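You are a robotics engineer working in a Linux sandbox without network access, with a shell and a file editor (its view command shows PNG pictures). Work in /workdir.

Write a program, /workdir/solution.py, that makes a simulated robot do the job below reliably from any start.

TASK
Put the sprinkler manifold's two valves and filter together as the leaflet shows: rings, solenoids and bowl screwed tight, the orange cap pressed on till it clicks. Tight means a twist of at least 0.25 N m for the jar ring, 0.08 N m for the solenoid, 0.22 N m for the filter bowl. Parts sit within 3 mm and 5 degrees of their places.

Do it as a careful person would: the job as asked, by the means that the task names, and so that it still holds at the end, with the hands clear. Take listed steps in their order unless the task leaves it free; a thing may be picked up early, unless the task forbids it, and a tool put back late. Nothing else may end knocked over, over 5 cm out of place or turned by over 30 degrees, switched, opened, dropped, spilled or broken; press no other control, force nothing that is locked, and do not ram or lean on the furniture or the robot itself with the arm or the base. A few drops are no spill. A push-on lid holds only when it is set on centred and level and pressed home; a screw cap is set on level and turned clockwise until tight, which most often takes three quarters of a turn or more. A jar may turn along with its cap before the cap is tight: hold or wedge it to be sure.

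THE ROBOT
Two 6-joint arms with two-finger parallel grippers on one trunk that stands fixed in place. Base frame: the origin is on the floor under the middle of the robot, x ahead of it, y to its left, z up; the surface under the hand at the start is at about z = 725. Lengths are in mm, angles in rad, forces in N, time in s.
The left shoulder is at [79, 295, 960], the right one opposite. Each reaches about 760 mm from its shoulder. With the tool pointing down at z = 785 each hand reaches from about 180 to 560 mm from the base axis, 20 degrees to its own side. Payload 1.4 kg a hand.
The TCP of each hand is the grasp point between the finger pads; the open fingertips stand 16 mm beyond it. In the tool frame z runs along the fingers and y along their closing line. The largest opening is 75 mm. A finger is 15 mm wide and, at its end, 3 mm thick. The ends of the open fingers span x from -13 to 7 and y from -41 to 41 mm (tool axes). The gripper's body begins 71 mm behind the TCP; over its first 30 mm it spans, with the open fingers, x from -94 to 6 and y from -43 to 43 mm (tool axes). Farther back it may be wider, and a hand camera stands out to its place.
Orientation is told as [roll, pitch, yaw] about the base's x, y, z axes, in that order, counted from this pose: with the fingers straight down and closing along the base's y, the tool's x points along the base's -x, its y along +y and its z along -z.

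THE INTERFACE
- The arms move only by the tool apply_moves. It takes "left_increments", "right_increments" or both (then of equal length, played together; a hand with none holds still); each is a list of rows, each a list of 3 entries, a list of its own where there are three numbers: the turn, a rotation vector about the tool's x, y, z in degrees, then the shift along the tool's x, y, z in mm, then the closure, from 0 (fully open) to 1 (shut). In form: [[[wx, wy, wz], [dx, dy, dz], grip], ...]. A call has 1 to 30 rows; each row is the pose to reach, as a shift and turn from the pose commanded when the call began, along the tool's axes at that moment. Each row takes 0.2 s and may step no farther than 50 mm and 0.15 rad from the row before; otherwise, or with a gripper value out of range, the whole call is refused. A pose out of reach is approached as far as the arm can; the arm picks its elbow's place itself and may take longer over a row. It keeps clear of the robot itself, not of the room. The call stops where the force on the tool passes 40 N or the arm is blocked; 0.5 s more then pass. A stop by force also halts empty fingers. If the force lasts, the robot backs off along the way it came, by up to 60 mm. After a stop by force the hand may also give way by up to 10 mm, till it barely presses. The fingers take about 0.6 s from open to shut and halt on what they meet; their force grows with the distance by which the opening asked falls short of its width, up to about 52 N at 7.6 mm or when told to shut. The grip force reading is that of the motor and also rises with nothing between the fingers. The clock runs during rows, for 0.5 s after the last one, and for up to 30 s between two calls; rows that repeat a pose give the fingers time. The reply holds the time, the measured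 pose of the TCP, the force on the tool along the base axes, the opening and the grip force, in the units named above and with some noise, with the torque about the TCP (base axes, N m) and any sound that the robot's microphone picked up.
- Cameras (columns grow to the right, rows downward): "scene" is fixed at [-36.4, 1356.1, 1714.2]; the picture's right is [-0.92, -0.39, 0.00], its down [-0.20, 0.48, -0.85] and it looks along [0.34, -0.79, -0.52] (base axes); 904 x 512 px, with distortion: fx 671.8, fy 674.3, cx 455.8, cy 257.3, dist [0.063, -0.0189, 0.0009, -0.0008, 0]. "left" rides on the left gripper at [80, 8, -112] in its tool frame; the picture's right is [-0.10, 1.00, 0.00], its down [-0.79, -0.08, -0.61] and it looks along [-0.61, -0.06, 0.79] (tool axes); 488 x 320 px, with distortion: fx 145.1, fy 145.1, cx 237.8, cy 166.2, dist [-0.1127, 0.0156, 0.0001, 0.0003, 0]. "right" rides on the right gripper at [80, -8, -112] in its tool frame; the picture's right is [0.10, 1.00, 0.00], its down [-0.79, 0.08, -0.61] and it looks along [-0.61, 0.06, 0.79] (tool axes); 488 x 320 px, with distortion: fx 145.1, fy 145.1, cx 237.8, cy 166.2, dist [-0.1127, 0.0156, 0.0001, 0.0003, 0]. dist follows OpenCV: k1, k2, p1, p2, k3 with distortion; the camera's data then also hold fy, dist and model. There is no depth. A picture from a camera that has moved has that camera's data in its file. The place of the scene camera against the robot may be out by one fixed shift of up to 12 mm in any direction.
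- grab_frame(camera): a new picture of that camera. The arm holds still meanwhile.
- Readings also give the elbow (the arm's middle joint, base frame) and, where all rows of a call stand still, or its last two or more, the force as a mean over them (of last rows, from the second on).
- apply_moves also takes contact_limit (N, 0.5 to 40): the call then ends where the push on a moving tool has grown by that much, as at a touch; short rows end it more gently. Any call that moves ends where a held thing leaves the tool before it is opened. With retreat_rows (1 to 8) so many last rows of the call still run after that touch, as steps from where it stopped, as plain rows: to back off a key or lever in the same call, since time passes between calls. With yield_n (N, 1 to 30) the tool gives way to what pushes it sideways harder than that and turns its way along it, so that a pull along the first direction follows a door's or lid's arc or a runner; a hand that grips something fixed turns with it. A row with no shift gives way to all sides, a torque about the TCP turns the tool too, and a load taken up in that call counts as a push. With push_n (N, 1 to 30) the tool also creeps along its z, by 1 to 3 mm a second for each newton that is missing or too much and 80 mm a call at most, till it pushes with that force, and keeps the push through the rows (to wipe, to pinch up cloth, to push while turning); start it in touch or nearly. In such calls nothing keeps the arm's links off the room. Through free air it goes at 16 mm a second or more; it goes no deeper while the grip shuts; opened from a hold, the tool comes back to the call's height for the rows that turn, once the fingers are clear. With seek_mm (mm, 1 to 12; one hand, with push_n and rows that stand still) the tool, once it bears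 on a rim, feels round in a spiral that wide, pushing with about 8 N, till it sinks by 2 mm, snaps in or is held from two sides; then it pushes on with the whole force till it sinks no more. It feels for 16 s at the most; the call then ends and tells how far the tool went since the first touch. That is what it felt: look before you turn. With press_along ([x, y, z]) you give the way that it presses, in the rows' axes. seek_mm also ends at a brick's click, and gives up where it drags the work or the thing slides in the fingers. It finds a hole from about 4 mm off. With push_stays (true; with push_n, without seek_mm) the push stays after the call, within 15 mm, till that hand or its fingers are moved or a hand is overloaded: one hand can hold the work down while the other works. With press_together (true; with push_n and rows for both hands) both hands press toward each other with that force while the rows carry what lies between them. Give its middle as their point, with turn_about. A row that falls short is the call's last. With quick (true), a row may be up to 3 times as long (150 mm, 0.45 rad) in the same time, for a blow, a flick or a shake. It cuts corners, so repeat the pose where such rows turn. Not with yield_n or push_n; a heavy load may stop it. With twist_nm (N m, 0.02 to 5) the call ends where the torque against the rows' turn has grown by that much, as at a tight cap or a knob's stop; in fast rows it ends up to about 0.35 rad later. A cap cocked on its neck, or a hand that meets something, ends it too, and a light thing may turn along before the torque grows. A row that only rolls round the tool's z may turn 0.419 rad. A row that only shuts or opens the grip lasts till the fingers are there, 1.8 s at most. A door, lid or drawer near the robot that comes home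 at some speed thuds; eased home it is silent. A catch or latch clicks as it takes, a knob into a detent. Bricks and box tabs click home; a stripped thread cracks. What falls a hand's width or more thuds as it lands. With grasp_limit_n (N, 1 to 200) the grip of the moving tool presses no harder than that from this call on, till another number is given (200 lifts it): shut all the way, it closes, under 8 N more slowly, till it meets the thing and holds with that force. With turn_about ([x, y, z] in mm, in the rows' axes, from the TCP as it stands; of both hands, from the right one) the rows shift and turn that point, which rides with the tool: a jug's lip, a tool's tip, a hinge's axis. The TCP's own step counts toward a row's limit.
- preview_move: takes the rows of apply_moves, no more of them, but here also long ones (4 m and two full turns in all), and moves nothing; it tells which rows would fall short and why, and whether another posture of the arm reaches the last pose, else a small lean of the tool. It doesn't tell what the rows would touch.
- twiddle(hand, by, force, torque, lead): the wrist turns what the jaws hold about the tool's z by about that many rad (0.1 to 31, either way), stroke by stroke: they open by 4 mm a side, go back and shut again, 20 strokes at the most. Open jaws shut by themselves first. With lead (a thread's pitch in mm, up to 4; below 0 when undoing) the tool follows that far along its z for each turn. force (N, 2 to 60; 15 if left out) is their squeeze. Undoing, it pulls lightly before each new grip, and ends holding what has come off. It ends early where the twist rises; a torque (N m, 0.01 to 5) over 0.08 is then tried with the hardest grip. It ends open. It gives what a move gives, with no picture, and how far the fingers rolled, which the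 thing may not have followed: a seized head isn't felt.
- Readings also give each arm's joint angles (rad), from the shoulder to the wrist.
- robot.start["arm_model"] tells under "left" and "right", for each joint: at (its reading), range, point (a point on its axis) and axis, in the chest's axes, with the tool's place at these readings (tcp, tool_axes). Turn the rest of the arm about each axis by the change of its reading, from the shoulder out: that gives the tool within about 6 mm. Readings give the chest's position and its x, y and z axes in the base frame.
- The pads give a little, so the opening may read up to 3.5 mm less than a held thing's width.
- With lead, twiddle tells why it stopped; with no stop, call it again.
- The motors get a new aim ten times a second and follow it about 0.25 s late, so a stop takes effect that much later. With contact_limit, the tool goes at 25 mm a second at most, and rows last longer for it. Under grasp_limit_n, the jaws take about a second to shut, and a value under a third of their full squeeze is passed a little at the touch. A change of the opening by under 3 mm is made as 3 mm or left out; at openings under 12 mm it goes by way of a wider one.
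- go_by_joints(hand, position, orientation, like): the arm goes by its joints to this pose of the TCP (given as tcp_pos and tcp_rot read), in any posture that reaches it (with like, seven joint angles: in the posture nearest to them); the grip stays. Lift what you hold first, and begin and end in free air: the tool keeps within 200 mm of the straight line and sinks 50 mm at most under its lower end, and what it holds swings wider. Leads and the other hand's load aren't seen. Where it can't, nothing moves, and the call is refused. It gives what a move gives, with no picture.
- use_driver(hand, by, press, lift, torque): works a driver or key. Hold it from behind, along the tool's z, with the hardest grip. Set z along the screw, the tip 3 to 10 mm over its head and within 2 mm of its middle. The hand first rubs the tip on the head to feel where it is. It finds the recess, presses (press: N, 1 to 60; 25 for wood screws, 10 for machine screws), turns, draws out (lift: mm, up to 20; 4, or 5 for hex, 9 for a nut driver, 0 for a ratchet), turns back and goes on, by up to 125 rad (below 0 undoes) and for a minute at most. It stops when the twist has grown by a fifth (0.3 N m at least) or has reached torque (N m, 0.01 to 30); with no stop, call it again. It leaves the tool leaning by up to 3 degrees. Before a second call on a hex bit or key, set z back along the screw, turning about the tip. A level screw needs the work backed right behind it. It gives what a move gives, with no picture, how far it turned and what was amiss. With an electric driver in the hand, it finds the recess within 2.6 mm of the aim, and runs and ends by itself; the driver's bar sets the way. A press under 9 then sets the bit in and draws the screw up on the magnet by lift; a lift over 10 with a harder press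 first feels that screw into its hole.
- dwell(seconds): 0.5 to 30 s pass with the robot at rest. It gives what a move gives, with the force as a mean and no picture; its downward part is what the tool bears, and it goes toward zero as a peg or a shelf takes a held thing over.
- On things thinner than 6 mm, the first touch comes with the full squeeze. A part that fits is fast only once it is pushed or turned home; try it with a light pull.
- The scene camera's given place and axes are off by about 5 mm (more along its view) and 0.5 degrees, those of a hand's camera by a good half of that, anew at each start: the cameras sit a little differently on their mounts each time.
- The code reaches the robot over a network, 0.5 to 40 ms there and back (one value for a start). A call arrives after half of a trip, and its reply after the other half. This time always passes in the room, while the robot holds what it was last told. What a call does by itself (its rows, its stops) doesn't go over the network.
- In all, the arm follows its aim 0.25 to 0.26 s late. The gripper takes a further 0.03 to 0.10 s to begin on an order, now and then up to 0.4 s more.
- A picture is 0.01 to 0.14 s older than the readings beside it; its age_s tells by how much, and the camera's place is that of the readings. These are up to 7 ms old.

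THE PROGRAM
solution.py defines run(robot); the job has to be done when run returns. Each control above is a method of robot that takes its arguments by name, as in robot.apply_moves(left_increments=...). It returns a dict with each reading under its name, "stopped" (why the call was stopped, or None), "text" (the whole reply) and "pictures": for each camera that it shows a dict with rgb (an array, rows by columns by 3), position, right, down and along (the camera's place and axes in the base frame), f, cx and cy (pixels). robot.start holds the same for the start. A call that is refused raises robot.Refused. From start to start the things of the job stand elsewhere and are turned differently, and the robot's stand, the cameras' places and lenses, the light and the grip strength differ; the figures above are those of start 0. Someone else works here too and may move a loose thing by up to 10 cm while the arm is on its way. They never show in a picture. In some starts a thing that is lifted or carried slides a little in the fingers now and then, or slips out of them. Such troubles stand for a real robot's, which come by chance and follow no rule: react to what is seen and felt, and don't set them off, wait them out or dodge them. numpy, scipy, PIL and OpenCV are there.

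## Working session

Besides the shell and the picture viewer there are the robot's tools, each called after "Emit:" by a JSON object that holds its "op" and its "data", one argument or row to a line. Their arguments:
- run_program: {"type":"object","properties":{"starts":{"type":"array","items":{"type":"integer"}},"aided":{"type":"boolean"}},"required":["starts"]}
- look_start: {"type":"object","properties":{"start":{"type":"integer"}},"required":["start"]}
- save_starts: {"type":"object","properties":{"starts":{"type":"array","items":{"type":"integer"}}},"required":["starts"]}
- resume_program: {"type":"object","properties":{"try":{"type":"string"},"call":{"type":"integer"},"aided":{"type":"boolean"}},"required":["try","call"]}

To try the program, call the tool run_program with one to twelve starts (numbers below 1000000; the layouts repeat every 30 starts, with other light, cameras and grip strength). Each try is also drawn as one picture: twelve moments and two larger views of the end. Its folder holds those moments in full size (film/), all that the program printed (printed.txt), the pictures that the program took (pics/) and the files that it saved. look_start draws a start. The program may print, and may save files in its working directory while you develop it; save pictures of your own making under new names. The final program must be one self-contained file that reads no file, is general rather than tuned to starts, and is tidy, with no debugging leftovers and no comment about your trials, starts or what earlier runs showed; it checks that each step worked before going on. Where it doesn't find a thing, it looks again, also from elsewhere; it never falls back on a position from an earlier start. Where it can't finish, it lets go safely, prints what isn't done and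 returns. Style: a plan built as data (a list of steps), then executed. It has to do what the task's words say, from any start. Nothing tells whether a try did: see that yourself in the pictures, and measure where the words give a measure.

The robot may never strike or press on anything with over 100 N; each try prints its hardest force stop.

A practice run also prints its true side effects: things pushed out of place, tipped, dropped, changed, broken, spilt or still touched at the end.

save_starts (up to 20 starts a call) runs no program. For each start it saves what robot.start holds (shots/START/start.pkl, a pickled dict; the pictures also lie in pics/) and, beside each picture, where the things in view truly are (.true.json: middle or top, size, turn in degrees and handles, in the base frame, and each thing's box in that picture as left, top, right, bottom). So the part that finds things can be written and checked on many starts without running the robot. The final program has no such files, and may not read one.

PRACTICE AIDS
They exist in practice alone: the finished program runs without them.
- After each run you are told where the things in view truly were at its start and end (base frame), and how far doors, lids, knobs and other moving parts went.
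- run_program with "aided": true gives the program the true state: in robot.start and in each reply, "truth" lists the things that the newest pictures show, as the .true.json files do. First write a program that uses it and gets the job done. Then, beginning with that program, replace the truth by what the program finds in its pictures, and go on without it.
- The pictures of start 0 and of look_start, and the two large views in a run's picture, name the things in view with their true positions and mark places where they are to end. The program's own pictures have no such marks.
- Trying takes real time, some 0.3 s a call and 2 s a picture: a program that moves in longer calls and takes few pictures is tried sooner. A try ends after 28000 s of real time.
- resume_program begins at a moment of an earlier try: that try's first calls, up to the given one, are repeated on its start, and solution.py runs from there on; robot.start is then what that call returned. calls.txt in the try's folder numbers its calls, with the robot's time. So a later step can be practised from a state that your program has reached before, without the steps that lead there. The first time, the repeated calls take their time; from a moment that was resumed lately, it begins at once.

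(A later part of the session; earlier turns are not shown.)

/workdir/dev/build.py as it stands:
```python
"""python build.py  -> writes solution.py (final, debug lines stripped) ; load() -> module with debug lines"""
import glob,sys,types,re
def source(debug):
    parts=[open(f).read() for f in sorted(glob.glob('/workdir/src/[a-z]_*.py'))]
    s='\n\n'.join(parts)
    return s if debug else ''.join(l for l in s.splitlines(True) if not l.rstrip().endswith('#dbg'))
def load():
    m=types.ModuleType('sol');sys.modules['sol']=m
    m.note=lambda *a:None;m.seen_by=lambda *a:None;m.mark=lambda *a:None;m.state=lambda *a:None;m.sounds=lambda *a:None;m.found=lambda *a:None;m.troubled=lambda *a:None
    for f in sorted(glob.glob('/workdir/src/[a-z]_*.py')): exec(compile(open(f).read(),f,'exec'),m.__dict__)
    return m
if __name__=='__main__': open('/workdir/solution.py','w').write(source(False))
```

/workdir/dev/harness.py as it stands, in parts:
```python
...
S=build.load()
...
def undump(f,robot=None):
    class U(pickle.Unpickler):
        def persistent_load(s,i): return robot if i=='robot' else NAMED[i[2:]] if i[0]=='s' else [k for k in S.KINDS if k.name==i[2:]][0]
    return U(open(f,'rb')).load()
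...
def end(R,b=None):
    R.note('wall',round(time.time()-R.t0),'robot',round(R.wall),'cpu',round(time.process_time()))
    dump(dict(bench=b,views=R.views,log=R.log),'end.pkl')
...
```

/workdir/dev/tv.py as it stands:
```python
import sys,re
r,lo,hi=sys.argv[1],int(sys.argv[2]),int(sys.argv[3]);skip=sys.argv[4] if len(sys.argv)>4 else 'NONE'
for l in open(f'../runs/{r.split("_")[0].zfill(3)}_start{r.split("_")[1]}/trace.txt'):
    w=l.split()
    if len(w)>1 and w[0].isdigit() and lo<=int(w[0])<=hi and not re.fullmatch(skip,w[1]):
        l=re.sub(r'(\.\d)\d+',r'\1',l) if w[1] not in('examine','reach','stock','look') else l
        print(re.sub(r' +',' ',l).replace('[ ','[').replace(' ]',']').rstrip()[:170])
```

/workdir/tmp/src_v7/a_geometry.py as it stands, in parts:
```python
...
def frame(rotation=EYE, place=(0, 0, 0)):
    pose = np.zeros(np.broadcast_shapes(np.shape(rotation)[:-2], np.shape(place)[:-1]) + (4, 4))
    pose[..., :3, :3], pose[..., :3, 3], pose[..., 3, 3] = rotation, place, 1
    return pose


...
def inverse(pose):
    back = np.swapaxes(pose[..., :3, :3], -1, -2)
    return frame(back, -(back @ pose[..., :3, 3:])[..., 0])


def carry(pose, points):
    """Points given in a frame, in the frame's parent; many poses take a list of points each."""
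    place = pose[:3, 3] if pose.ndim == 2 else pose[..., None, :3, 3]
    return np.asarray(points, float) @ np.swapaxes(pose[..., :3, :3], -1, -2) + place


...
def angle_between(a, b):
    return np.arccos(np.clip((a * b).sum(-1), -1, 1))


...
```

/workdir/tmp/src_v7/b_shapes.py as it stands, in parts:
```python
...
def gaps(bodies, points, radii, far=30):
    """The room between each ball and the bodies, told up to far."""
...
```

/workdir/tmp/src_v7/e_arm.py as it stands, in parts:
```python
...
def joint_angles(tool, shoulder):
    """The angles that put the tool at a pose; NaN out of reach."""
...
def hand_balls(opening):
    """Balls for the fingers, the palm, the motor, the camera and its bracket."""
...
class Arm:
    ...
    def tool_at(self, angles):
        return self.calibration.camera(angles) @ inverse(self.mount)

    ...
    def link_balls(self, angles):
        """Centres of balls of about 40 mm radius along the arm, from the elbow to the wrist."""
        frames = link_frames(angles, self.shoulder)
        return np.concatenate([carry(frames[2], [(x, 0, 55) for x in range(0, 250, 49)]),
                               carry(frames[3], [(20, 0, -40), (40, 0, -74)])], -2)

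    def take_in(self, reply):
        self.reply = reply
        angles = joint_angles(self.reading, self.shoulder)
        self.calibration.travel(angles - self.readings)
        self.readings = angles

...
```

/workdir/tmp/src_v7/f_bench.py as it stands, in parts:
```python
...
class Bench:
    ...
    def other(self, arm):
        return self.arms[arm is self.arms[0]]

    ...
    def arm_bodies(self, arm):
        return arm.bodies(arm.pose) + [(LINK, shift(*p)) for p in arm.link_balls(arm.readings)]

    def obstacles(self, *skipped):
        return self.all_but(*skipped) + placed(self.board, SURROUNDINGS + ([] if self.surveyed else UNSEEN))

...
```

```bash
cd /workdir; cat src/k_job.py; cat dev/t84.py
```

```text
# ---------------------------------------------------------------- the job

def valve_steps(port):
    return [Step(DIAPHRAGM, port, Narrow(50, 21, -4 * DEG, 8), 35.3),
            Step(SPRING, port, Narrow(61.3, 5, 10 * DEG), 55, (DIAPHRAGM,)),
            Step(BONNET, port, Narrow(50, 21, -4 * DEG), 46.3),
            Step(RING, port, Narrow(74.6, 16.5, 5 * DEG, 15), 48, (BONNET,), screw, 39.5, .25, 3),
            Step(PLUNGER, port, Narrow(81.5, 4, hidden=True), 77.2, (BONNET,)),
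            Step(SOLENOID, port, Narrow(107.2, 4), 88.3, (BONNET, PLUNGER), screw, 83.5, .08, 1.5)]


PLAN = [step for pair in zip(valve_steps("middle valve"), valve_steps("right valve")) for step in pair] + [
    Step(GASKET, "filter", Narrow(50, 20, 12 * DEG), 49, (), push_down, 36.8, lean=16 * DEG),
    Step(SCREEN, "filter", Narrow(50, 13, -5 * DEG), 42, lean=3.5 * DEG),
    Step(BOWL, "filter", Narrow(50, 20, 2.5 * DEG), 48.7, (), screw, 39.5, .22, 3),
    Step(CAP, "filter", Narrow(130.5, 7.5, 8 * DEG), 126, (BOWL,), snap_on, 119.5)]


def examine(bench, step, part):
    """Measure a part in its pictures; tell whether it is there."""
    finder = Finder(bench, part.kind, [Evidence(view, bench, (part,)) for view in part.views], (part,))
    finds = finder.around(part.pose)
    near = part.kind is step.kind and step.misfit(bench, part.pose)[0] < 30
    for height in np.arange(step.home or step.rest, step.rest + 4, 3) if near else ():
        find = finder.judge(step.pose(bench, height), spread(2.5 * DEG, (.8, .8, 1.5)))
        if find.quality > -.2:
            # In its place a part shows little of its colours, so its outline has to speak for it.
            find.quality = max(find.quality, find.share - (.25 if part.seated else .38))
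        finds.append(find)
    best = max(finds, key=lambda find: find.worth)
    found(bench, part, best, part.views, "examine", finds, step)  #dbg
    if best.likely:
        part.pose = best.pose
    return best.likely


def locate(bench, step):
    """The part for a step, seen from close by. If it isn't where it was, it is sought near there
    and then all over the bench."""
    refuted, surveys = [], 0
    while len(refuted) < 6:
        loose = [part for part in bench.parts if part.kind is step.kind and not part.port]
        if bench.missing(step.kind) and surveys < (1 if loose else 4):
            search_bench(bench, refuted if surveys % 2 else ())
            bench.goodwill = min(bench.goodwill + .04 * bool(bench.missing(step.kind)), .12)
            surveys += 1
            continue
        if not loose:
            break
        part = min(loose, key=lambda part: min(step.misfit(bench, part.pose)[0], 35))
        if part.views and examine(bench, step, part) and step.is_placed(bench, part):
            return part
        part.views = bench.look_closely(part.middle)
        if examine(bench, step, part):
            return part
        bench.parts.remove(part)
        refuted.append(part)
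        bench.goodwill = min(bench.goodwill + .04, .12)
        take_stock(bench, part.views, [step.kind], refuted)
    raise Missing(f"the {step.kind.name} is not to be found")


def put_in(bench, step, leg):
    """Set the held part in its place and let go of it; it keeps pictures of the result."""
    arm, part, insertion = leg.arm, leg.arm.part, Insertion(bench, step, leg.arm, leg.put)
    insertion.approach()
    if part.kind.soft:
        insertion.hook()
    elif step.narrow.hidden:
        insertion.feel()
    else:
        insertion.insert()
    if step.fasten is screw:
        for watcher in insertion.arms[1:]:
            bench.park(watcher)
        arm.through(arc(arm.aim, insertion.point, 0, 30 * DEG))
    elif step.fasten is snap_on:
        press(arm, insertion.point, range(5, 31, 5))
    let_go(arm)
    part.seated = True
    bench.loosen(.4)
    withdraw(bench, arm)
    part.views = [bench.look(each) for each in (insertion.arms[:1] if step.fasten is screw else insertion.arms)]


def bring(bench, step, part):
    """Carry a part to its place, or as far toward it as one grip allows."""
    leg = step.plan_leg(bench, part)
    if leg is None:
        return dislodge(bench, step, part)
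    origin = part.pose
    take(bench, part, leg)
    try:
        put_in(bench, step, leg) if leg.last else set_down(bench, leg)
    except Trouble as trouble:
        note("put back", trouble)  #dbg
        leg.arm.mishaps.append(leg.arm.readings)
        if leg.arm.part:
            with suppress(Trouble):
                leg.arm.straight(clear_of(bench, leg.arm, leg.arm.pose, [leg.arm["opening"]], 6, Z), 5)
            bench.park(bench.other(leg.arm))
            set_down(bench, replace(leg, put=leg.take, target=origin))
        raise trouble


def dislodge(bench, step, part):
    """Do something about a part that cannot be taken as it lies."""
    if part.kind.soft and norm(part.middle - carry(bench.board, GASKET_STAND)) < 15:
        return unseat(bench, part)
    if part.kind.soft and step.misfit(bench, part.pose)[0] < 8:
        return push_down(bench, step, part)
    bench.parts.sort(key=lambda other: other is part)
    choices = [(part, Grips(end_grips(part.kind)))] if part.kind.length < 35 else []
    for thing, grips in chain(choices, ((other, Grips.of(other.kind)) for other in in_the_way(bench, part))):
        if thing is not part:
            thing.views = bench.look_closely(thing.middle)
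        leg = (thing is part or examine(bench, step, thing)) and plan_aside(bench, thing, grips)
        if leg:
            take(bench, thing, leg)
            return set_down(bench, leg)
    raise Missed(f"no way to take the {part.kind.name}")


def free_hands(bench):
    """Put down what is still held, open the fingers and draw the hands back from whatever they are at."""
    for arm in bench.arms:
        with suppress(Trouble):
            if arm.part:
                pose = arm.pose @ arm.hold
                floor = bench.on_top(carry(pose, part_balls(arm.part.kind)[:, :3]))[:, 2].max()
                arm.straight(moved(arm.aim, (lowered(arm.part.kind, pose, floor) - pose)[:3, 3]), 8, contact_limit=12)
        with suppress(Trouble):
            if arm.part:
                let_go(arm)
            elif arm.closure > 1 - (arm["opening"] - 2) / FULL_OPENING:
                arm.set_opening(open_width(arm["opening"] / 2 + 1))
            if bench.room(arm, arm.readings[None], bench.obstacles())[0] < 8 or arm.reply["stopped"]:
                withdraw(bench, arm)


def carry_out(bench, step):
    """Look at the part and make the next move with it, again and again, till the step is seen to be done."""
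    idle, misses, lowest, last, bench.goodwill = 0, 0, np.inf, None, 0.
    for number in range(20):
        part = None
        try:
            part = locate(bench, step)
            height = step.misfit(bench, part.pose)[2]
            note("STEP", part.kind.name, step.port, np.array(step.misfit(bench, part.pose)) * [1, 57.3, 1], idle)  #dbg
            if step.is_done(bench, part):
                part.pose, part.port, part.views = step.pose(bench, step.home or step.rest), step.port, []
                for arm in bench.arms:
                    arm.mishaps = arm.mishaps if not number else []
                return
            idle, lowest = (idle + 1, lowest) if height > lowest - 1 else (0, height)
            if step.fasten and step.is_placed(bench, part) and (idle < 2 or height < step.rest - 2.5):
                part.views = []
                step.fasten(bench, step, part)
            else:
                idle, lowest = 0, np.inf
                bring(bench, step, part)
        except Missing:
            raise
        except Exception as trouble:
            print(f"{step.kind.name}, {step.port}: {trouble}")
            troubled(bench, step, trouble)  #dbg
            last = trouble
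            recover(bench, trouble, part)
            if isinstance(trouble, Blocked):
                raise
            misses += isinstance(trouble, Missed) and step.misfit(bench, part.pose)[0] > 30
            if misses > 2:
                # It may have been something else that was taken for the part.
                misses = 0
                bench.parts.remove(part)
    raise Trouble(last or f"the {step.kind.name} does not stay in its place")


def recover(bench, trouble, part):
    """After a mishap, anything may have been moved."""
    bench.loosen(1.5)
    if isinstance(trouble, Slipped) and part:
        part.pose = frame(EYE, bench.on_top(part.middle[None])[0])
    for each in bench.parts:
        each.views = []
    for arm in bench.arms:
        arm.mishaps.append(arm.readings)
    free_hands(bench)


def reopen(bench, step):
    """Where a part does not go in, the step before it at that port is checked again."""
    earlier = [other for other in PLAN[:PLAN.index(step)] if other.port == step.port][-1:]
    for part in bench.parts:
        if earlier and part.port == step.port and part.kind is earlier[0].kind:
            part.port = None
    return earlier


def run(robot):
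    bench, steps, setbacks = Bench(robot), list(PLAN), 0
    try:
        search_bench(bench)
        while steps:
            try:
                carry_out(bench, steps[0])
                steps.pop(0)
            except Blocked:
                setbacks += 1
                if setbacks > 6:
                    raise
                steps[:0] = reopen(bench, steps[0])
    except Exception as trouble:
        print(f"Given up: {trouble}. Not done:", "; ".join(f"{step.kind.name} ({step.port})" for step in steps))
    free_hands(bench)
    for arm in bench.arms:
        with suppress(Trouble):
            bench.park(arm)
    if not steps:
        print("The valves and the filter are put together.")
from harness import *
import glob
from scipy.spatial.transform import Rotation as Ro
def rd(l,h): return S.frame(Ro.from_euler('xyz',l[h+'_tcp_rot']).as_matrix()@S.FINGERS_DOWN,l[h+'_tcp_pos'])
r,n0,n1=sys.argv[1],int(sys.argv[2]),int(sys.argv[3]);D=f'../runs/{r.split("_")[0].zfill(3)}_start{r.split("_")[1]}'
f=[x for x in sorted(glob.glob(D+'/cases/*.pkl')) if int(x.split('/')[-1][:4])<=n0][-1];c=undump(f);b=c['b'];print(f)
if 'best' in c: c['part'].pose=c['best']
E=undump(D+'/end.pkl');obst=b.obstacles()
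for l in E['log']:
    if c['n']<l['n']<=n1 and l['call']!='grab_frame':
        a=l['args'];h='left' if 'left_increments' in a or a.get('hand')=='left' else 'right';arm=b.arms[h=='right']
        if l['call']=='apply_moves':
            cm=np.array([arm.command@S.frame(Ro.from_rotvec(np.radians(w)).as_matrix(),d) for w,d,g in a[h+'_increments']])
            ang=S.joint_angles(cm,arm.shoulder);room=b.room(arm,ang,obst);T=arm.tool_at(ang)
            print(l['n'],h,'open',round(arm['opening']))
            if len(cm)>1:
                for t,ro,an in list(zip(T,room,ang))[:int(sys.argv[4])]: print('   ',np.round(S.carry(S.inverse(b.board),t[:3,3])),'tilt %.0f'%np.degrees(S.angle_between(t[:3,2],-S.Z)),'room %.1f'%ro,np.round(an,2))
            arm.command=cm[-1]
        arm.take_in(l);print('   end lag',np.round(arm.command[:3,3]-arm.reading[:3,3],1))
```

```bash
cd /workdir; cat src/e_arm.py
```

```text
# ---------------------------------------------------------------- the arms

SIDES = {"left": 1, "right": -1}
FINGERS_DOWN = np.diag([-1., 1, -1])
# Each joint: where it sits on the link before, its axis and its angle at a reading of zero.
LINKS = [((0, 0, 0), Z, 0), ((20, 0, 0), Y, 0), ((0, 0, 264), Y, -np.pi / 2),
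         ((245, 0, 60), Y, -np.pi / 2), ((0, 0, -74), X, 0), ((0, 0, 0), Z, 0)]
FLANGE = frame(FINGERS_DOWN, (-44, 0, -166.3))
MASSES = [(1, (0, 0, 132), 1.4), (2, (120, 0, 50), 1.), (3, (20, 0, -50), .45),
          (4, (0, 0, -30), .4), (5, (-5, 0, -80), .7)]
LOWEST = np.array([-2.5, -1.535, .55, -1.535, -1.535, -2.059])
HIGHEST = np.array([2.5, 2.059, 3.054, 1.535, 1.535, 2.059])
STIFFNESS = np.array([500, 350, 500, 25, 12, 30])      # N m/rad
FULL_OPENING = 75
# A finger along the tool's z: (z, its edge toward -x, its thickness). Its other edge is at x = 6.5.
FINGER = np.array([(-58, -75, 22.6), (-48, -65, 22.6), (-32, -48.5, 15.1), (-12, -30, 6.5),
                   (2, -16.5, 3.9), (16, -6, 2)])
# The fingers' and the motor's outline as the hand's camera sees it: (x, y from the pad, z).
FINGER_OUTLINE = [[(-52.7, 2.5, -36.2), (-34.1, 1.2, -16.2), (-17.8, -.1, .8), (-5.3, -.4, 12.8)],
                  [(7, 1.8, 13.3), (6.9, 3.9, 1.8), (6.7, 6.5, -12.2), (6.5, 15.1, -32.2),
                   (6.5, 22.6, -50.2), (7.9, 22.6, -62.2)]]
MOTOR_OUTLINE = [(-43.4, 28.9, -97.2), (-39.9, 27.9, -132.2)]
FINGER_SHAPES = [Box((-75, 7), (0, 24 * s), (-60, 15), BLACK, slopes=[((-.72, 0, .69), 15.5), ((0, .95 * s, .3), 7)])
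                 for s in (1, -1)]
PALM = [(Box((-94, 8), (-48, 48), (-90, -58), BLACK), frame()),
        (Lathe([(0, -270, BLACK), (31, -270), (31, -84), (0, -84)]), shift(-44)),
        (Box((0, 106), (-24, 24), (-160, -118), BLACK), frame())]

# Balls (x, y, z, radius) at the hand's corners, and the front top edge (x, z) of the trunk's crossbar from a shoulder.
HAND_CORNERS = np.array([(x, y, z, 29) for x, y, z in product((-86, -2), (-40, 40), (-76, -95))]
                        + [(x, y, z, 0) for x, y, z in product((76, 100), (-18, 18), (-110, -134))]
                        + [(0, 39, 15, 11), (0, -39, 15, 11), (-44, 0, -166, 31)])
CROSSBAR = (102, -96)


def link_frames(angles, shoulder):
    """The frames of the six links and of the tool."""
    frames = [shoulder]
    for i, (place, axis, zero) in enumerate(LINKS):
        frames.append(frames[-1] @ frame(turn(axis, angles[..., i] + zero), place))
    return frames[1:] + [frames[-1] @ FLANGE]


def joint_angles(tool, shoulder):
    """The angles that put the tool at a pose; NaN out of reach."""
    wrist = inverse(shoulder) @ tool @ inverse(FLANGE)
    x, y, z = np.moveaxis(wrist[..., :3, 3], -1, 0)
    swing = np.arctan2(y, x)
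    rest = turn(Z, -swing) @ wrist[..., :3, :3]
    pitch = np.arctan2(rest[..., 0, 2], rest[..., 2, 2])
    out, up = np.hypot(x, y) - 20 + 74 * np.sin(pitch), z + 74 * np.cos(pitch)
    upper, lower = 264, np.hypot(245, 60)
    cosine = (out ** 2 + up ** 2 - upper ** 2 - lower ** 2) / (2 * upper * lower)
    bend = np.where(abs(cosine) < 1, np.arccos(np.clip(cosine, -1, 1)), np.nan)
    lift = np.arctan2(out, up) - np.arctan2(lower * np.sin(bend), upper + lower * cosine)
    elbow = bend + np.arctan2(60, 245)
    return np.stack([swing, lift, elbow, (pitch - lift - elbow + 2 * np.pi) % (2 * np.pi) - np.pi,
                     np.arcsin(np.clip(-rest[..., 1, 2], -1, 1)),
                     np.arctan2(rest[..., 1, 0], rest[..., 1, 1])], -1)


def gravity_torques(angles):
    frames = link_frames(np.nan_to_num(angles), frame())
    torques = np.zeros(np.shape(angles))
    for link, place, mass in MASSES:
        centre = (frames[link] @ np.r_[place, 1])[..., :3]
        for j in range(1, link + 1):
            lever, axis = centre - frames[j][..., :3, 3], frames[j][..., :3, :3] @ LINKS[j][1]
            torques[..., j] += 9.81e-3 * mass * (lever[..., 0] * axis[..., 1] - lever[..., 1] * axis[..., 0])
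    return torques


def slack(angles):
    """The least distance of the joints from their limits and, at 200 mm to the rad, of the hand
    from the trunk; -1 out of reach."""
    beyond = carry(link_frames(angles, frame())[-1], HAND_CORNERS[:, :3])[..., ::2] - CROSSBAR
    room = norm(np.maximum(beyond, 0)) + np.minimum(beyond.max(-1), 0) - HAND_CORNERS[:, 3]
    return np.nan_to_num(np.concatenate([angles - LOWEST, HIGHEST - angles, room / 200], -1).min(-1), nan=-1)


def tool_pose(place, heading=0., tilt=0.):
    """The fingers point down, then are tilted up toward the heading."""
    return frame(turn(Z, heading) @ turn(Y, -np.asarray(tilt)) @ FINGERS_DOWN, place)


def finger_balls(opening):
    """Balls (x, y, z, radius) that stand for the two fingers."""
    balls = []
    for z in (14.8, 10, 4, -3, -11, -20, -30, -41, -52):
        edge, thick = (np.interp(z, FINGER[:, 0], FINGER[:, i]) for i in (1, 2))
        radius = min(thick / 2, 4)
        count = int((6.5 - edge) / (radius + 5)) + 2
        for x, y in product(np.linspace(edge + radius, 6.5 - radius, count), {radius, thick - radius}):
            balls += [(x, s * (opening / 2 + y), z, radius) for s in (1, -1)]
    return np.array(balls)


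def hand_balls(opening):
    """Balls for the fingers, the palm, the motor, the camera and its bracket."""
    palm = np.stack(grid(np.linspace(-86, -2, 7), np.linspace(-40, 40, 6), (-76, -95), [9]), 1)
    motor = np.stack(grid([-44], [0], (-115, -140, -166), [36]), 1)
    camera = np.stack(grid((76, 88, 100), (-18, -6, 6, 18), (-110, -122, -134), [6]), 1)
    bracket = np.stack(grid((0, 20, 40, 60), [0], [-135], [17]), 1)
    return np.vstack([finger_balls(opening), palm, motor, camera, bracket])


class Calibration:
    """Where a hand's camera truly is, given the joints' readings: a Kalman filter over the errors
    of the shoulder's place, of the joints' zeros, their sag and their play, and of the camera's seat."""
    BASE, ZERO, SAG, PLAY, SEAT = (slice(i, i + 6) for i in range(0, 30, 6))

    def __init__(self, shoulder, mount):
        self.shoulder, self.mount = shoulder, mount
        self.sigma = np.r_[[.8 * DEG] * 3, 18, 18, 5, [1.7 * DEG] * 6, np.array([.01, .3, .3, .6, .6, .6]) * DEG,
                           np.array([.07, .08, .1, .2, .2, .15]) * DEG, [.4 * DEG] * 3, 2, 2, 3.5]
        self.state, self.covariance = np.zeros(30), np.diag(self.sigma ** 2)

    def ends(self, state):
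        return self.shoulder @ twist(state[..., self.BASE]), twist(state[..., self.SEAT]) @ self.mount

    def bent(self, angles, state):
        angles = angles + state[..., self.ZERO] + state[..., self.PLAY]
        return angles + state[..., self.SAG] * gravity_torques(angles)

    def camera(self, angles, state=None):
        state = self.state if state is None else state
        shoulder, seat = self.ends(state)
        return link_frames(self.bent(angles, state), shoulder)[-1] @ seat

    def angles(self, camera):
        """The readings at which the camera is at a pose."""
        shoulder, seat = self.ends(self.state)
        true = joint_angles(camera @ inverse(seat), shoulder)
        return true - self.state[self.ZERO] - self.state[self.PLAY] - self.state[self.SAG] * gravity_torques(true)

    def travel(self, change):
        """What was known of the joints' play fades as they move."""
        kept = np.ones(30)
        kept[self.PLAY] = np.exp(-abs(change) / .05 - norm(change) / .5)
        self.state *= kept
        self.covariance = self.covariance * np.outer(kept, kept) + np.diag((1 - kept ** 2) * self.sigma ** 2)

    def loosen(self, play):
        """The board may have slid on the table."""
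        self.covariance[self.BASE, self.BASE] += spread((0, 0, play / 600), (play, play, 0))

    def slopes(self, angles):
        """How the camera twists about its own place with each error."""
        here, steps = self.camera(angles), self.sigma * 1e-3
        there = self.camera(angles, self.state + np.diag(steps))
        return np.c_[rotvec(there[:, :3, :3] @ here[:3, :3].T), there[:, :3, 3] - here[:3, 3]].T / steps

    def doubt(self, angles):
        slopes = self.slopes(angles)
        return slopes @ self.covariance @ slopes.T

    def learn(self, angles, camera, noise):
        before = self.state
        for _ in range(3):
            here, slopes = self.camera(angles), self.slopes(angles)
            gain = self.covariance @ slopes.T @ np.linalg.inv(slopes @ self.covariance @ slopes.T + noise)
            miss = untwist(camera @ inverse(here), here[:3, 3]) + slopes @ (self.state - before)
            self.state = before + gain @ miss
        covariance = self.covariance - gain @ slopes @ self.covariance
        self.covariance = (covariance + covariance.T) / 2


class Arm:
    """One arm, moved in true poses of its tool."""

    def __init__(self, robot, hand):
        self.robot, self.hand, self.side = robot, hand, SIDES[hand]
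        self.shoulder = shift(*np.add(robot.start["chest position"], (60, 300 * self.side, 0)))
        self.reply = robot.start
        self.command = self.reading
        self.readings = joint_angles(self.reading, self.shoulder)
        self.mount = inverse(self.reading) @ View(robot.start["pictures"][hand]).pose
        self.calibration = Calibration(self.shoulder, self.mount)
        self.closure, self.adrift = 0., True
        self.part = self.width = None   # what is held, and the opening with which
        self.hold = None                # the held part's pose in the tool's frame
        self.holds = []                 # the same as it was gripped and as it was last seen to have slid
        self.mishaps = []               # joint readings at which the present step has gone wrong

    def __getitem__(self, name):
        return self.reply[f"{self.hand}_{name}"]

    @property
    def reading(self):
        return frame(Rotation.from_euler("xyz", self["tcp_rot"]).as_matrix() @ FINGERS_DOWN, self["tcp_pos"])

    @property
    def pose(self):
        return self.tool_at(self.readings)

    @property
    def aim(self):
        return self.tool_at(joint_angles(self.command, self.shoulder))

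    def tool_at(self, angles):
        return self.calibration.camera(angles) @ inverse(self.mount)

    def angles_for(self, tool):
        return self.calibration.angles(tool @ self.mount)

    def dislike(self, angles):
        """A cost for coming back to where things have gone wrong."""
        return sum(2 * np.exp(-(norm(np.nan_to_num(angles) - mishap) / .4) ** 2) for mishap in self.mishaps)

    def bodies(self, tool):
        half = self["opening"] / 2
        return placed(tool, PALM + [(shape, shift(y=s * half)) for shape, s in zip(FINGER_SHAPES, (1, -1))])

    def link_balls(self, angles):
        """Centres of balls of about 40 mm radius along the arm, from the elbow to the wrist."""
        frames = link_frames(angles, self.shoulder)
        return np.concatenate([carry(frames[2], [(x, 0, 55) for x in range(0, 250, 49)]),
                               carry(frames[3], [(20, 0, -40), (40, 0, -74)])], -2)

    def take_in(self, reply):
        self.reply = reply
        angles = joint_angles(self.reading, self.shoulder)
        self.calibration.travel(angles - self.readings)
        self.readings = angles

    def go_by_joints(self, command):
        """The only move that sets the commanded pose outright."""
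        orientation = Rotation.from_matrix(command[:3, :3] @ FINGERS_DOWN).as_euler("xyz")
        self.take_in(self.robot.go_by_joints(hand=self.hand, position=command[:3, 3].tolist(),
                                             orientation=orientation.tolist()))
        self.command, self.adrift = command, False

    def play(self, commands, **options):
        """Run through poses as the robot reads them; tell whether the arm got to the end."""
        for first in range(0, len(commands), 30):
            steps = inverse(self.command) @ commands[first:first + 30]
            rows = [[(rotvec(s[:3, :3]) / DEG).tolist(), s[:3, 3].tolist(), self.closure] for s in steps]
            self.take_in(self.robot.apply_moves(**{self.hand + "_increments": rows}, **options))
            stopped = self.reply["stopped"] or ""
            if "out of reach" in self.reply["text"] and not stopped:
                stopped, self.adrift = "out of reach", True
            stopped and "torque" not in stopped and note("stopped", self.hand, stopped[:90])  #dbg
            self.command = self.reading if stopped else commands[first + len(steps) - 1]
            if self.part and (self["opening"] < self.width / 3 or "left the tool" in stopped):
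                part, self.part = self.part, None
                part.pose = self.pose @ self.hold
                raise Slipped(f"the {part.kind.name} slipped out of the fingers")
            if stopped:
                return False
        return True

    def check_reach(self, path):
        if np.isnan(path).any() or slack(path).min() < min(slack(self.readings), 0) - .03:
            raise Trouble("a move is out of reach")

    def follow(self, path, pace=30, **options):
        """Run along a list of joint readings, at most pace mm a row, starting and ending gently."""
        pace = np.repeat(np.broadcast_to(pace, len(path)), 12)
        self.check_reach(np.asarray(path))
        path = np.vstack([joint_angles(self.command, self.shoulder), path])
        share = np.linspace(0, len(path) - 1, len(pace) + 1)
        path = np.stack([np.interp(share, np.arange(len(path)), a) for a in path.T], 1)
        poses = link_frames(path, self.shoulder)[-1]
        turns = norm(rotvec(poses[1:, :3, :3] @ np.swapaxes(poses[:-1, :3, :3], 1, 2)))
        rows = np.r_[0, np.cumsum(np.maximum(norm(np.diff(poses[:, :3, 3], axis=0)) / pace, turns / .11) + 1e-6)]
        speeds = np.ones(int(rows[-1]) + 2)
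        speeds[[0, -1]] = .5
        marks = np.cumsum(speeds) / speeds.sum() * rows[-1]
        angles = np.stack([np.interp(marks, rows, a) for a in path.T], 1)
        return self.play(link_frames(angles, self.shoulder)[-1], **options)

    def through(self, tools, **options):
        """Run through true poses, one a row unless they are far apart."""
        angles = self.angles_for(np.asarray(tools))
        self.check_reach(angles)
        commands = [self.command]
        for command in link_frames(angles, self.shoulder)[-1]:
            step = untwist(command @ inverse(commands[-1]), commands[-1][:3, 3])
            commands.extend(between(commands[-1], command, int(max(norm(step[:3]) / .145, norm(step[3:]) / 40)) + 1))
        return self.play(np.array(commands[1:]), **options)

    def straight(self, tool, pace=10, **options):
        start = self.aim
        count = int(norm(tool[:3, 3] - start[:3, 3]) / 10) + 2
        return self.follow(self.angles_for(between(start, tool, count)), pace, **options)

    def give(self, angles, point, force):
        """How far the soft joints give when the hand pushes on a point with a force."""
        frames = link_frames(angles, self.shoulder)
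        torques = [f[:3, :3] @ link[1] @ np.cross(point - f[:3, 3], force) for f, link in zip(frames, LINKS)]
        return np.array(torques) / 1000 / STIFFNESS

    def set_opening(self, opening):
        self.closure = float(np.clip(1 - opening / FULL_OPENING, 0, 1))
        self.play(np.array([self.command]))

    def squeeze(self, force, down_to=0):
        self.closure = 1 - down_to / FULL_OPENING
        self.play(np.array([self.command] * 2), grasp_limit_n=force)

    def lag(self, point):
        """How far a point that rides with the hand is behind where it was sent."""
        return carry(self.aim @ inverse(self.pose), point) - point

    def find_fingers(self, views):
        """Measure the camera's place on the hand by the outline of the open fingers."""
        lines = [np.add(line, (0, FULL_OPENING / 2, 0)) for line in FINGER_OUTLINE] + [np.array(MOTOR_OUTLINE)]
        share = np.linspace(.12, .88, 7)[:, None]
        sides = [(a * [1, s, 1], b * [1, s, 1])[::s] for line in lines for a, b in zip(line, line[1:]) for s in (1, -1)]
        points = np.vstack([a + share * (b - a) for a, b in sides])
        directions = np.repeat([unit(b - a) for a, b in sides], len(share), 0)
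        colours = np.repeat([[(28, 28, 28)], [(110, 110, 100)]], len(points), 1).astype(float)
        motion = frame()
        for reach in (8, 5, 3):
            found = [Edges(v, carry(v.pose @ inverse(self.mount) @ motion, points),
                           directions @ (v.pose @ inverse(self.mount))[:3, :3].T,
                           np.full(len(points), 3.), reach, colours) for v in views]
            slopes = np.vstack([e.slopes(e.view.eye) @ np.kron(np.eye(2), e.view.pose[:3, :3]) for e in found])
            in_camera = inverse(self.mount) @ motion @ self.mount
            x, _, share_found = fit_edges(found, slopes, untwist(inverse(in_camera), np.zeros(3)),
                                          spread(.3 * DEG, 2.5) * len(views) ** -1, reach)
            motion = self.mount @ twist(x) @ in_camera @ inverse(self.mount)
        note("fingers", self.hand, untwist(motion, np.zeros(3)) * ([57] * 3 + [1] * 3), share_found)  #dbg
        self.mount = inverse(motion) @ self.mount
```

```bash
cd /workdir/dev; cat > t86.py <<'EOF'
from harness import *
import glob
from scipy.spatial.transform import Rotation as Ro
r,n0,n1=sys.argv[1],int(sys.argv[2]),int(sys.argv[3]);D=f'../runs/{r.split("_")[0].zfill(3)}_start{r.split("_")[1]}'
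f=[x for x in sorted(glob.glob(D+'/cases/*.pkl')) if int(x.split('/')[-1][:4])<=n0][-1];c=undump(f);b=c['b'];print(f,[ (a.hand,a.part and a.part.kind.name) for a in b.arms])
E=undump(D+'/end.pkl');obst=b.obstacles()
def parts(arm,ang):
    balls=S.hand_balls(arm['opening']);links=arm.link_balls(ang)
    pts=np.concatenate([S.carry(arm.tool_at(ang),balls[:,:3]),links],1);rad=np.r_[balls[:,3],np.full(links.shape[1],40)]
    return S.gaps(obst,pts,rad).min(1),S.gaps(b.arm_bodies(b.other(arm)),pts[:,::5],rad[::5]+30).min(1)
for l in E['log']:
    if c['n']<l['n']<=n1 and l['call']!='grab_frame':
        a=l['args'];h='left' if 'left_increments' in a or a.get('hand')=='left' else 'right';arm=b.arms[h=='right']
        if l['call']=='apply_moves':
            cm=np.array([arm.command@S.frame(Ro.from_rotvec(np.radians(w)).as_matrix(),d) for w,d,g in a[h+'_increments']])
            ang=S.joint_angles(cm,arm.shoulder);r1,r2=parts(arm,ang);T=arm.tool_at(ang)
            print(l['n'],h,'open',round(arm['opening']),len(cm))
            if len(cm)>1 and l['n']>=n0:
                for t,x,y in list(zip(T,r1,r2))[:int(sys.argv[4])]: print('   ',np.round(S.carry(S.inverse(b.board),t[:3,3])),'tilt %.0f'%np.degrees(S.angle_between(t[:3,2],-S.Z)),'room %.1f other %.1f'%(x,y))
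            arm.command=cm[-1]
        arm.take_in(l)
EOF
python t86.py 26_86 204 207 14; python t86.py 26_69 830 834 14; python tv.py 26_86 198 210 'xxx'; python tv.py 26_69 822 838 'xxx'
```

```text
../runs/026_start86/cases/0195_hold.pkl [('left', None), ('right', 'bonnet')]
196 right open 32 2
197 right open 32 7
198 right open 32 7
199 right open 32 7
200 right open 32 10
201 right open 32 1
202 right open 32 1
203 right open 32 1
204 right open 47 5
    [39.  0. 76.] tilt 51 room 10.9 other -14.0
    [37. -0. 82.] tilt 51 room 16.3 other -17.2
    [35. -1. 88.] tilt 51 room 16.5 other -19.7
    [33. -1. 94.] tilt 51 room 17.8 other -21.6
    [32. -1. 97.] tilt 51 room 19.1 other -22.3
207 right open 47 20
    [32. -4. 97.] tilt 50 room 17.1 other -19.7
    [ 31. -11.  97.] tilt 49 room 12.5 other -14.4
    [ 30. -18.  98.] tilt 49 room 10.3 other -8.9
    [ 29. -25.  98.] tilt 48 room 10.3 other -3.4
    [ 27. -32.  99.] tilt 47 room 11.4 other -0.1
    [ 26. -38.  99.] tilt 46 room 14.8 other 3.6
    [ 24. -45. 100.] tilt 46 room 15.9 other 7.6
    [ 22. -52. 100.] tilt 45 room 13.7 other 11.9
    [ 20. -60. 101.] tilt 44 room 13.8 other 17.2
    [ 16. -73. 103.] tilt 42 room 19.5 other 27.0
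    [  7. -94. 106.] tilt 39 room 29.7 other 30.0
    [  -9. -127.  111.] tilt 35 room 30.0 other 30.0
    [ -30. -159.  119.] tilt 31 room 30.0 other 30.0
    [ -55. -188.  128.] tilt 26 room 30.0 other 30.0
../runs/026_start69/cases/0826_hold.pkl [('left', None), ('right', 'gasket')]
827 right open 3 1
828 right open 3 5
829 right open 3 1
830 right open 3 1
831 right open 20 6
    [19. 97. 71.] tilt 50 room 5.8 other -33.1
    [18. 95. 78.] tilt 50 room 12.5 other -36.0
    [17. 94. 85.] tilt 50 room 19.2 other -39.1
    [16. 92. 92.] tilt 50 room 25.9 other -41.1
    [15. 91. 98.] tilt 50 room 29.4 other -37.6
    [ 14.  90. 102.] tilt 50 room 30.0 other -35.3
834 right open 20 30
    [ 13.  90. 105.] tilt 50 room 30.0 other -33.3
    [ 12.  89. 112.] tilt 50 room 30.0 other -28.9
    [ 11.  87. 119.] tilt 50 room 30.0 other -24.6
    [ 10.  86. 125.] tilt 50 room 30.0 other -27.8
    [  8.  85. 132.] tilt 50 room 30.0 other -33.0
    [  7.  84. 139.] tilt 50 room 30.0 other -30.0
    [  8.  80. 142.] tilt 49 room 30.0 other -25.3
    [ 10.  73. 142.] tilt 49 room 30.0 other -20.2
    [ 13.  67. 143.] tilt 48 room 30.0 other -14.8
    [ 15.  60. 143.] tilt 48 room 30.0 other -8.9
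    [ 17.  54. 144.] tilt 48 room 30.0 other -2.8
    [ 19.  47. 144.] tilt 47 room 26.7 other 3.4
    [ 21.  41. 144.] tilt 47 room 20.8 other 9.7
    [ 23.  34. 145.] tilt 46 room 14.8 other 16.0
198 miss [-0.0 0.1 0.0 0.5 0.0 0.2]
199 miss [-0.0 0.0 0.2 -0.3 0.2 0.7]
199 entry [-2.6 -0.7 54.7 3.8 0.6] lag [0.9 1.6 0.0]
200 enter [1.4 1.0 46.1 0.0 -0.4] lag [-0.4 0.2 -1.3]
205 look right share 0.49 fits 1 step [0.03 -0.14 -0.04 0.54 -0.14 -0.47] man [-0.03 0.76 0.43]
206 look left share 0.54 fits 1 step [0.01 -0.02 -0.01 0.29 -0.28 -0.3] man [-0.05 0.63 0.22]
206 examine bonnet (41,1,69.5) t2 q0.32 sh0.57 e1.10 TRUE t0 err(-0.5,-0.3,-0.5)
206 STEP bonnet middle valve [0.5 1.7 46.5] 0
206 BEGIN 5 bonnet right valve t 0
209 look left share 0.48 fits 1 step [0.04 0.05 -0.33 -1.37 -2.2 -1.66] man [-0.11 0.75 0.11]
822 look right share 0.47 fits 1 step [-0.03 0.12 -0.04 1.51 -2.17 -0.58] man [-1.22 0.07 0.84]
823 look left share 0.57 fits 1 step [-0.02 -0.02 -0.04 0.02 -0.14 -0.1] man [-1.2 0.01 0.72]
823 guide [0.1 -0.2 -0.2] 0.2
823 guide [0.4 1.9 -2.1] 0.2
823 hold [-0. -3. -3. -4. -3. -3. -3. -4. -3. -3.] [-0.6 -0.7 0.2 -1.0]
823 held err [-3.8 2.5 -0.3] tilt 12 11
823 hooked [-0.9 -1.0 51.7 7.6 -9.3] lag [0.4 0.9 0.8]
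825 look right share 0.47 fits 1 step [-0.01 0.05 -0.08 0.67 -0.95 0.36] man [-1.23 0.04 0.8]
826 look left share 0.57 fits 1 step [-0.03 -0.02 -0.01 -0.09 -0.06 -0.11] man [-1.22 -0.01 0.69]
826 guide [0.0 -0.2 -0.2] 0.2
826 guide [0.2 1.9 -2.2] 0.2
826 hold [-3. -6. -7. -6. -6. -5. -5. -6. -5. -5.] [-0.7 -0.8 0.1 -0.8]
826 held err [-3.4 1.9 -0.7] tilt 12 11
826 hooked [0.4 0.4 52.3 7.4 -9.3] lag [-0.4 2.1 0.8]
828 levelled [-0.2 1.7 50.0 2.3 -3.3] lag [-1.9 2.2 -1.1]
832 look right share 0.52 fits 1 step [0.1 0.06 0.3 -1.13 0.44 -1.6] man [-1.44 -0.3 0.92]
833 look left share 0.57 fits 1 step [0. -0. -0.03 -0.23 -0.23 -0.22] man [-1.3 -0.33 0.42]
833 examine gasket (42,86,50.7) t3 q0.59 sh0.47 e1.10 TRUE t3 err(-3.2,1.8,-0.3)
833 STEP gasket filter [0.3 3.1 48.7] 0
838 look left share 0.38 fits 3 step [-1.28 3.02 11.39 -45.77 -26.23 -1.94] man [-1.01 1.26 0.57]
838 TROUBLE gasket Trouble('a move is out of reach') check_reach<follow<straight<home_in<push_down
```

```bash
cd /workdir; cat src/h_plan.py
```

```text
# ---------------------------------------------------------------- planning grips and regrips

ROLLS = np.arange(36) * 10 * DEG
CORNERS = np.array([(6.5, 0, 16), (-6, 0, 16), (-94, 43, -69), (-94, -43, -69), (6, 45, -48), (6, -45, -48),
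                    (105, 22, -105), (105, -22, -105), (-80, 0, -115)])


def open_width(radius):
    return min(2 * radius + 13, FULL_OPENING)


def band_grips(kind):
    """Grips across a part's round bands: the tool's pose on the part, half the width held and a cost."""
    for (radius, low, high), tilt, beyond in product(kind.bands, np.arange(-180, 180, 5) * DEG, (3.5, 7, 11, 16)):
        # The fingertips reach that far beyond the part's axis.
        beyond = min(beyond, radius - .9) if beyond < 4 else beyond
        tool, forward = tool_pose(np.zeros(3), 0., tilt), 1 if tilt >= 0 else -1
        tips = carry(tool, CORNERS[:2])
        heights = np.arange(low - 10, high + 10, max((high - low) / 25, .5)) - tips[:, 2].mean()
        tools = shift(forward * (beyond - (forward * tips[:, 0]).max()), 0, heights) @ tool
        line = np.arange(low + .125, high, .25)
        x, _, z = np.moveaxis(carry(inverse(tools), np.outer(line, Z)), -1, 0)
        inset = np.minimum.reduce([16 - z, 6.5 - x, x + 9, (x - np.interp(z, *FINGER.T[:2])) * .7, z + 15])
        touch = np.clip(inset / 4, 0, 1)
        length = touch.sum(1) / 4 + 1e-6
        balls = hand_balls(2 * radius)
        points = carry(tools, balls[:, :3])
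        margin = (kind.shape.distance(points, radius + .5) - balls[:, 3]).min(1)
        good = np.flatnonzero((margin > 1.2) & (kind.shape.distance(points) - balls[:, 3] > -.2).all(1)
                              & (length > min(2.4, .15 * (high - low))))
        cost = (8 / np.clip(length, 1.5, 18) + abs(touch @ line / (4 * length) - kind.length / 2) / 60
                + 4 / np.clip(inset.max(1), 1.5, 7) + 3 / np.clip(margin, 1.2, 5))
        if len(good):
            for i in sorted({good[cost[good].argmin()], *good[np.linspace(0, len(good) - 1, 5).round().astype(int)]}):
                yield tools[i], radius, cost[i]


def tips_at(place, tilt):
    """The tool's pose with the lowest stretch of the fingertips just above a place."""
    tool = tool_pose(np.zeros(3), 0., tilt)
    low, high = sorted(carry(tool, CORNERS[:2]), key=lambda corner: corner[2])
    return moved(tool, place - low - (high - low) * [1, 1, 0] * np.interp(abs(tilt), (0, 30 * DEG), (.5, .12)))


def wall_grips(kind):
    """A soft ring stays round when it is held by its wall."""
    half = np.ptp(kind.shape.corners[:, 0]) / 2
    for tilt, side in product(np.arange(-20, 61, 5) * DEG, (1, -1)):
        yield tips_at((0, side * (kind.radius - half), .7), tilt), half, 2 * abs(tilt)


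def pinches(kind):
    """Grips across a soft ring, with the fingers reaching well below it."""
    for tilt in np.arange(-30, 41, 5) * DEG:
        yield tips_at((0, 0, -6.8), tilt), kind.radius, 3 * abs(tilt - 20 * DEG)


def end_grips(kind):
    """Grips on the two ends of a short part that lies along a wall."""
    for side, aside, beyond in product((1, -1), (-4, -2, 0, 2, 4), (1.5, 3, 5)):
        tool = frame(turn(X, side * 90 * DEG), kind.shape.middle) @ shift(-aside, 0, beyond - 16)
        yield tool, kind.length / 2, abs(aside) / 4 + 4 / beyond


class Grips:
    """The ways to hold a kind of part, but for the roll about its axis."""

    def __init__(self, grips):
        self.tools, self.radii, self.costs = (np.array(a) for a in zip(*grips))
        self.costs -= self.costs.min()
        # A slant about these axes lowers the edge near the hand or, held by the wall, the edge across from it.
        aside, ahead = np.sign(self.tools[:, 1:2, 3].round(3)), np.sign(self.tools[:, :1, 2])
        self.slant_axes = np.where(aside, aside * X, -ahead * Y)

    @staticmethod
    @cache
    def of(kind):
        return Grips(wall_grips(kind) if kind.soft else band_grips(kind))


def way_out(tools):
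    """The direction in which open fingers leave a part: up and back, square to the closing line."""
    closing = tools[..., :3, 1]
    return unit(Z - closing * closing[..., 2:] - .5 * tools[..., :3, 2])


def reach_cost(angles):
    spare = slack(angles)
    return np.where(spare > .06, .06 / np.maximum(spare, .06) + .1 * norm(angles[..., 4:]) ** 2, np.inf)


class Stance:
    """A pose of a part, with the cost of each grip and roll for each arm. The costs are first
    guessed from reach alone; those that matter are then checked against the obstacles."""

    def __init__(self, bench, grips, pose, obstacles, wanted=None, toll=0., sweep=0, slants=(0,), rise=22):
        self.bench, self.grips, self.pose, self.obstacles, self.toll = bench, grips, pose, obstacles, toll
        self.rolled = pose @ frame(turn(Z, ROLLS))
        self.costs = np.full((2, len(self.grips.costs), len(ROLLS)), np.inf, np.float32)
        self.checked = np.zeros(self.costs.shape[:2], bool)
        self.sweep, self.slants, self.rise = sweep, slants, rise
        for a, arm in enumerate(bench.arms):
            chosen = np.flatnonzero(np.ones(len(self.grips.costs)) if wanted is None else wanted[a])
            upward = np.einsum("rj,gjk->grk", self.rolled[:, 2], self.grips.tools[chosen])
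            lowest = (upward[..., :3] @ CORNERS.T).min(-1) + upward[..., 3]
            g, r = np.nonzero((lowest > BOARD_TOP - BOARD_THICK + .3) & (upward[..., 2] < -.15))
            tools = np.array([self.tools(chosen[g], r, slant) for slant in slants])
            angles = arm.angles_for(tools)
            needed, *wished = reach_cost(angles)
            self.costs[a, chosen[g], r] = (needed + np.minimum(sum(wished), 1.5) + 3 * tools[0, :, 2, 1] ** 2
                                           + arm.dislike(angles[0]))
        self.least = self.with_sweep(self.costs).min(-1)

    def tools(self, g, r, slant=0):
        grips = self.grips.tools[g]
        if slant and grips.size:
            grips = frame(Rotation.from_rotvec(slant * self.grips.slant_axes[g]).as_matrix()) @ grips
        return self.rolled[r] @ grips

    def with_sweep(self, costs):
        """A part that is to be screwed must also be free to turn clockwise for some way."""
        return np.max([np.roll(costs, k, -1) for k in range(self.sweep + 1)], 0)

    def check(self, a, g):
        arm, rolls = self.bench.arms[a], np.flatnonzero(np.isfinite(self.costs[a, g]))
        tools, radius = np.array([self.tools(g, rolls, slant) for slant in self.slants]), self.grips.radii[g]
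        back = moved(tools[0], 25 * way_out(tools[0]))
        balls = np.vstack([hand_balls(open_width(radius)), finger_balls(2 * radius)])
        tips = balls[:, 2] > 5
        room = gaps(self.obstacles, carry(tools, balls[:, :3]), balls[:, 3], 10).min(0)
        at_tips = room[:, tips].min(1)
        elsewhere = np.minimum(room[:, ~tips].min(1),
                               gaps(self.obstacles, carry(back, balls[:, :3]), balls[:, 3], 10).min(1))
        penalty = 1 / np.clip(at_tips, .1, 4) + 5 / np.maximum(elsewhere, .1) - .75
        spare = slack(arm.angles_for(np.array([back, moved(tools[0], self.rise * Z)]))).min(0)
        free = (at_tips > .3) & (elsewhere > 2) & (spare > .03)
        self.costs[a, g, rolls] += np.where(free, penalty, np.inf)
        self.least[a, g], self.checked[a, g] = self.with_sweep(self.costs[a, g]).min(), True

    def tool(self, a, g):
        return self.tools(g, self.with_sweep(self.costs[a, g]).argmin())

    def best(self, sweep):
        """The cheapest grip that is free to sweep so far: its cost and a leg that goes nowhere."""
        self.sweep = sweep
        self.least = self.with_sweep(self.costs).min(-1)
        while np.isfinite(self.least).any():
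            costs = self.least + self.grips.costs
            a, g = np.unravel_index(costs.argmin(), costs.shape)
            if self.checked[a, g]:
                tool = self.tool(a, g)
                return costs[a, g], Leg(self.bench.arms[a], self.grips.radii[g], tool, tool, self.pose, True)
            self.check(a, g)
        return np.inf, None


@dataclass
class Leg:
    """One carry of a part, with the tool's poses for taking it and for setting it down."""
    arm: Arm
    radius: float
    take: np.ndarray
    put: np.ndarray
    target: np.ndarray
    last: bool


def turned_over(kind, pose):
    return pose @ frame(turn(X, np.pi), Z * kind.length)


def resting_poses(kind):
    """The ways in which a part lies still on a level floor at the origin, standing first."""
    r, z = kind.shape.corners.T
    hull = cv2.convexHull(np.c_[r, z].astype(np.float32))[:, 0].astype(float)
    poses = [frame()]
    for a, b in zip(hull, np.roll(hull, -1, 0)):
        side, centre = unit(b - a), np.array([0, kind.length / 2]) - a
        if min(a[0], b[0]) > 0 and side[1] > .3 and 2 < centre @ side < norm(b - a) - 2:
            pose = frame(turn(Y, np.arctan2(side[1], side[0])))
            poses.append(lowered(kind, moved(pose, -carry(pose, kind.shape.middle))))
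    return poses


def level_poses(kind):
    """The same, after the one on its head."""
    return [lowered(kind, turned_over(kind, frame()))] + resting_poses(kind)


def lowered(kind, pose, floor=0.):
    """The pose, moved up or down till the part touches a level floor."""
    r, z = kind.shape.corners.T
    lowest = pose[2, 3] + (z * pose[2, 2] - r * norm(pose[2, :2])).min()
    return moved(pose, Z * (floor - lowest))


def free_spots(bench, part, count=9):
    """Level places on the table and the board, well apart, with room around them."""
    size = part.kind.shape.radius + 4
    x, y = grid(np.arange(-290, -50, 15.), np.arange(-300, 301, 15.))
    floors = np.where(x < -BOARD_HALF[0], -BOARD_THICK, 0)
    spots = carry(bench.board, np.c_[x, y, floors])
    things = bench.fixture(part)[1:] + bench.scenery(part)[1:]
    room = gaps(things, spots + 8 * Z, size, 50)
    spots = spots[(room > 8) & (abs(x + BOARD_HALF[0]) > size) & (spots[:, 0] > 280)]
    if not len(spots):
        return []
    worth = gaps(things, spots + 8 * Z, size, 50) - abs(spots[:, 1]) / 15
    chosen = []
    while len(chosen) < count and np.isfinite(worth).any():
        chosen.append(spots[worth.argmax()])
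        worth[norm(spots - chosen[-1]) < 55] = -np.inf
    return chosen


def cheapest(layers):
    """The cheapest way through one stance of each layer: its cost and its legs (from, to, arm, grip)."""
    while True:
        grip_costs = layers[0][0].grips.costs
        totals, trail = np.zeros(len(layers[0])), []
        for before, after in zip(layers, layers[1:]):
            leaving = np.array([s.least for s in before]) + totals[:, None, None]
            arriving = np.array([s.least + s.toll for s in after]) + leaving.min(0) + grip_costs
            totals = arriving.min((1, 2))
            trail.append((before, after, leaving.argmin(0), arriving))
        k, legs = totals.argmin(), []
        if not np.isfinite(totals[k]):
            return np.inf, None
        for before, after, source, arriving in reversed(trail):
            a, g = np.unravel_index(arriving[k].argmin(), arriving[k].shape)
            legs.insert(0, (before[source[a, g]], after[k], a, g))
            k = source[a, g]
        unchecked = [(s, a, g) for *ends, a, g in legs for s in ends if not s.checked[a, g]]
        if not unchecked:
            return totals.min(), legs
        for stance, a, g in unchecked:
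            if not stance.checked[a, g]:
                stance.check(a, g)


def first_leg(bench, part, legs):
    note("plan", part.kind.name, [(bench.arms[a].hand, round(np.arctan2(s.grips.tools[g][0, 2], -s.grips.tools[g][2, 2]) / DEG), np.round(carry(s.grips.tools[g], 16 * Z)[2], 1).item(), np.round(t.pose[:3, 2:].T.ravel(), 1).tolist()) for s, t, a, g in legs])  #dbg
    start, stop, a, g = legs[0]
    part.pose = start.pose
    return Leg(bench.arms[a], start.grips.radii[g], start.tool(a, g), stop.tool(a, g), stop.pose, len(legs) == 1)


def plan_leg(bench, part, goal, **demands):
    """The first leg of the best way to bring a part to its goal, by up to two places on the
    bench; None if there is no way."""
    kind, grips, obstacles = part.kind, Grips.of(part.kind), bench.obstacles(part)
    starts = [Stance(bench, grips, pose, obstacles)
              for pose in [part.pose] + [turned_over(kind, part.pose)] * kind.reversible]
    end = Stance(bench, grips, goal, obstacles, **demands)
    cost, legs = cheapest([starts, [end]])
    if cost > 6:
        wanted = np.isfinite(np.min([s.least for s in starts + [end]], 0))
        stops = []
        for spot in free_spots(bench, part):
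            standing, *lying = resting_poses(kind)
            stops.append(Stance(bench, grips, moved(standing, spot), obstacles, wanted, 2))
            if abs(part.axis[2] - 1) > .3:
                leans = (0, -9 * DEG, 9 * DEG) if kind.length < 2 * kind.radius else (0,)
                for pose, lean, heading in product(lying, leans, np.arange(8) * 45 * DEG):
                    pose = lowered(kind, frame(turn(Z, heading) @ turn(Y, lean)) @ pose)
                    stops.append(Stance(bench, grips, moved(pose, spot), obstacles, wanted, 2.5 + 6 * abs(lean)))
        for count in (1, 2):
            if stops and cost > 7 * count - 1:
                cost, legs = min((cost, legs), cheapest([starts] + [stops] * count + [[end]]), key=lambda c: c[0])
    return legs and first_leg(bench, part, legs)


def plan_aside(bench, part, grips):
    """A leg that takes a part, much as it lies, to a free place on the bench; None if there is no way."""
    obstacles = bench.obstacles(part)
    start = Stance(bench, grips, part.pose, obstacles)
    level = min(level_poses(part.kind), key=lambda pose: abs(pose[2, 2] - part.axis[2]))
    stops = [Stance(bench, grips, moved(frame(turn(Z, heading)) @ level, spot), obstacles, np.isfinite(start.least))
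             for spot, heading in product(free_spots(bench, part, 5), np.arange(8) * 45 * DEG)]
    legs = stops and cheapest([[start], stops])[1]
    return replace(first_leg(bench, part, legs), last=False) if legs else None


def in_the_way(bench, part):
    """The loose parts without any one of which a part could be taken, the nearest first."""
    for other in sorted(bench.parts, key=lambda other: norm(other.middle - part.middle)):
        if other is not part and not other.port and norm(other.middle - part.middle) < 200:
            if Stance(bench, Grips.of(part.kind), part.pose, bench.obstacles(part, other)).best(0)[1]:
                yield other
```

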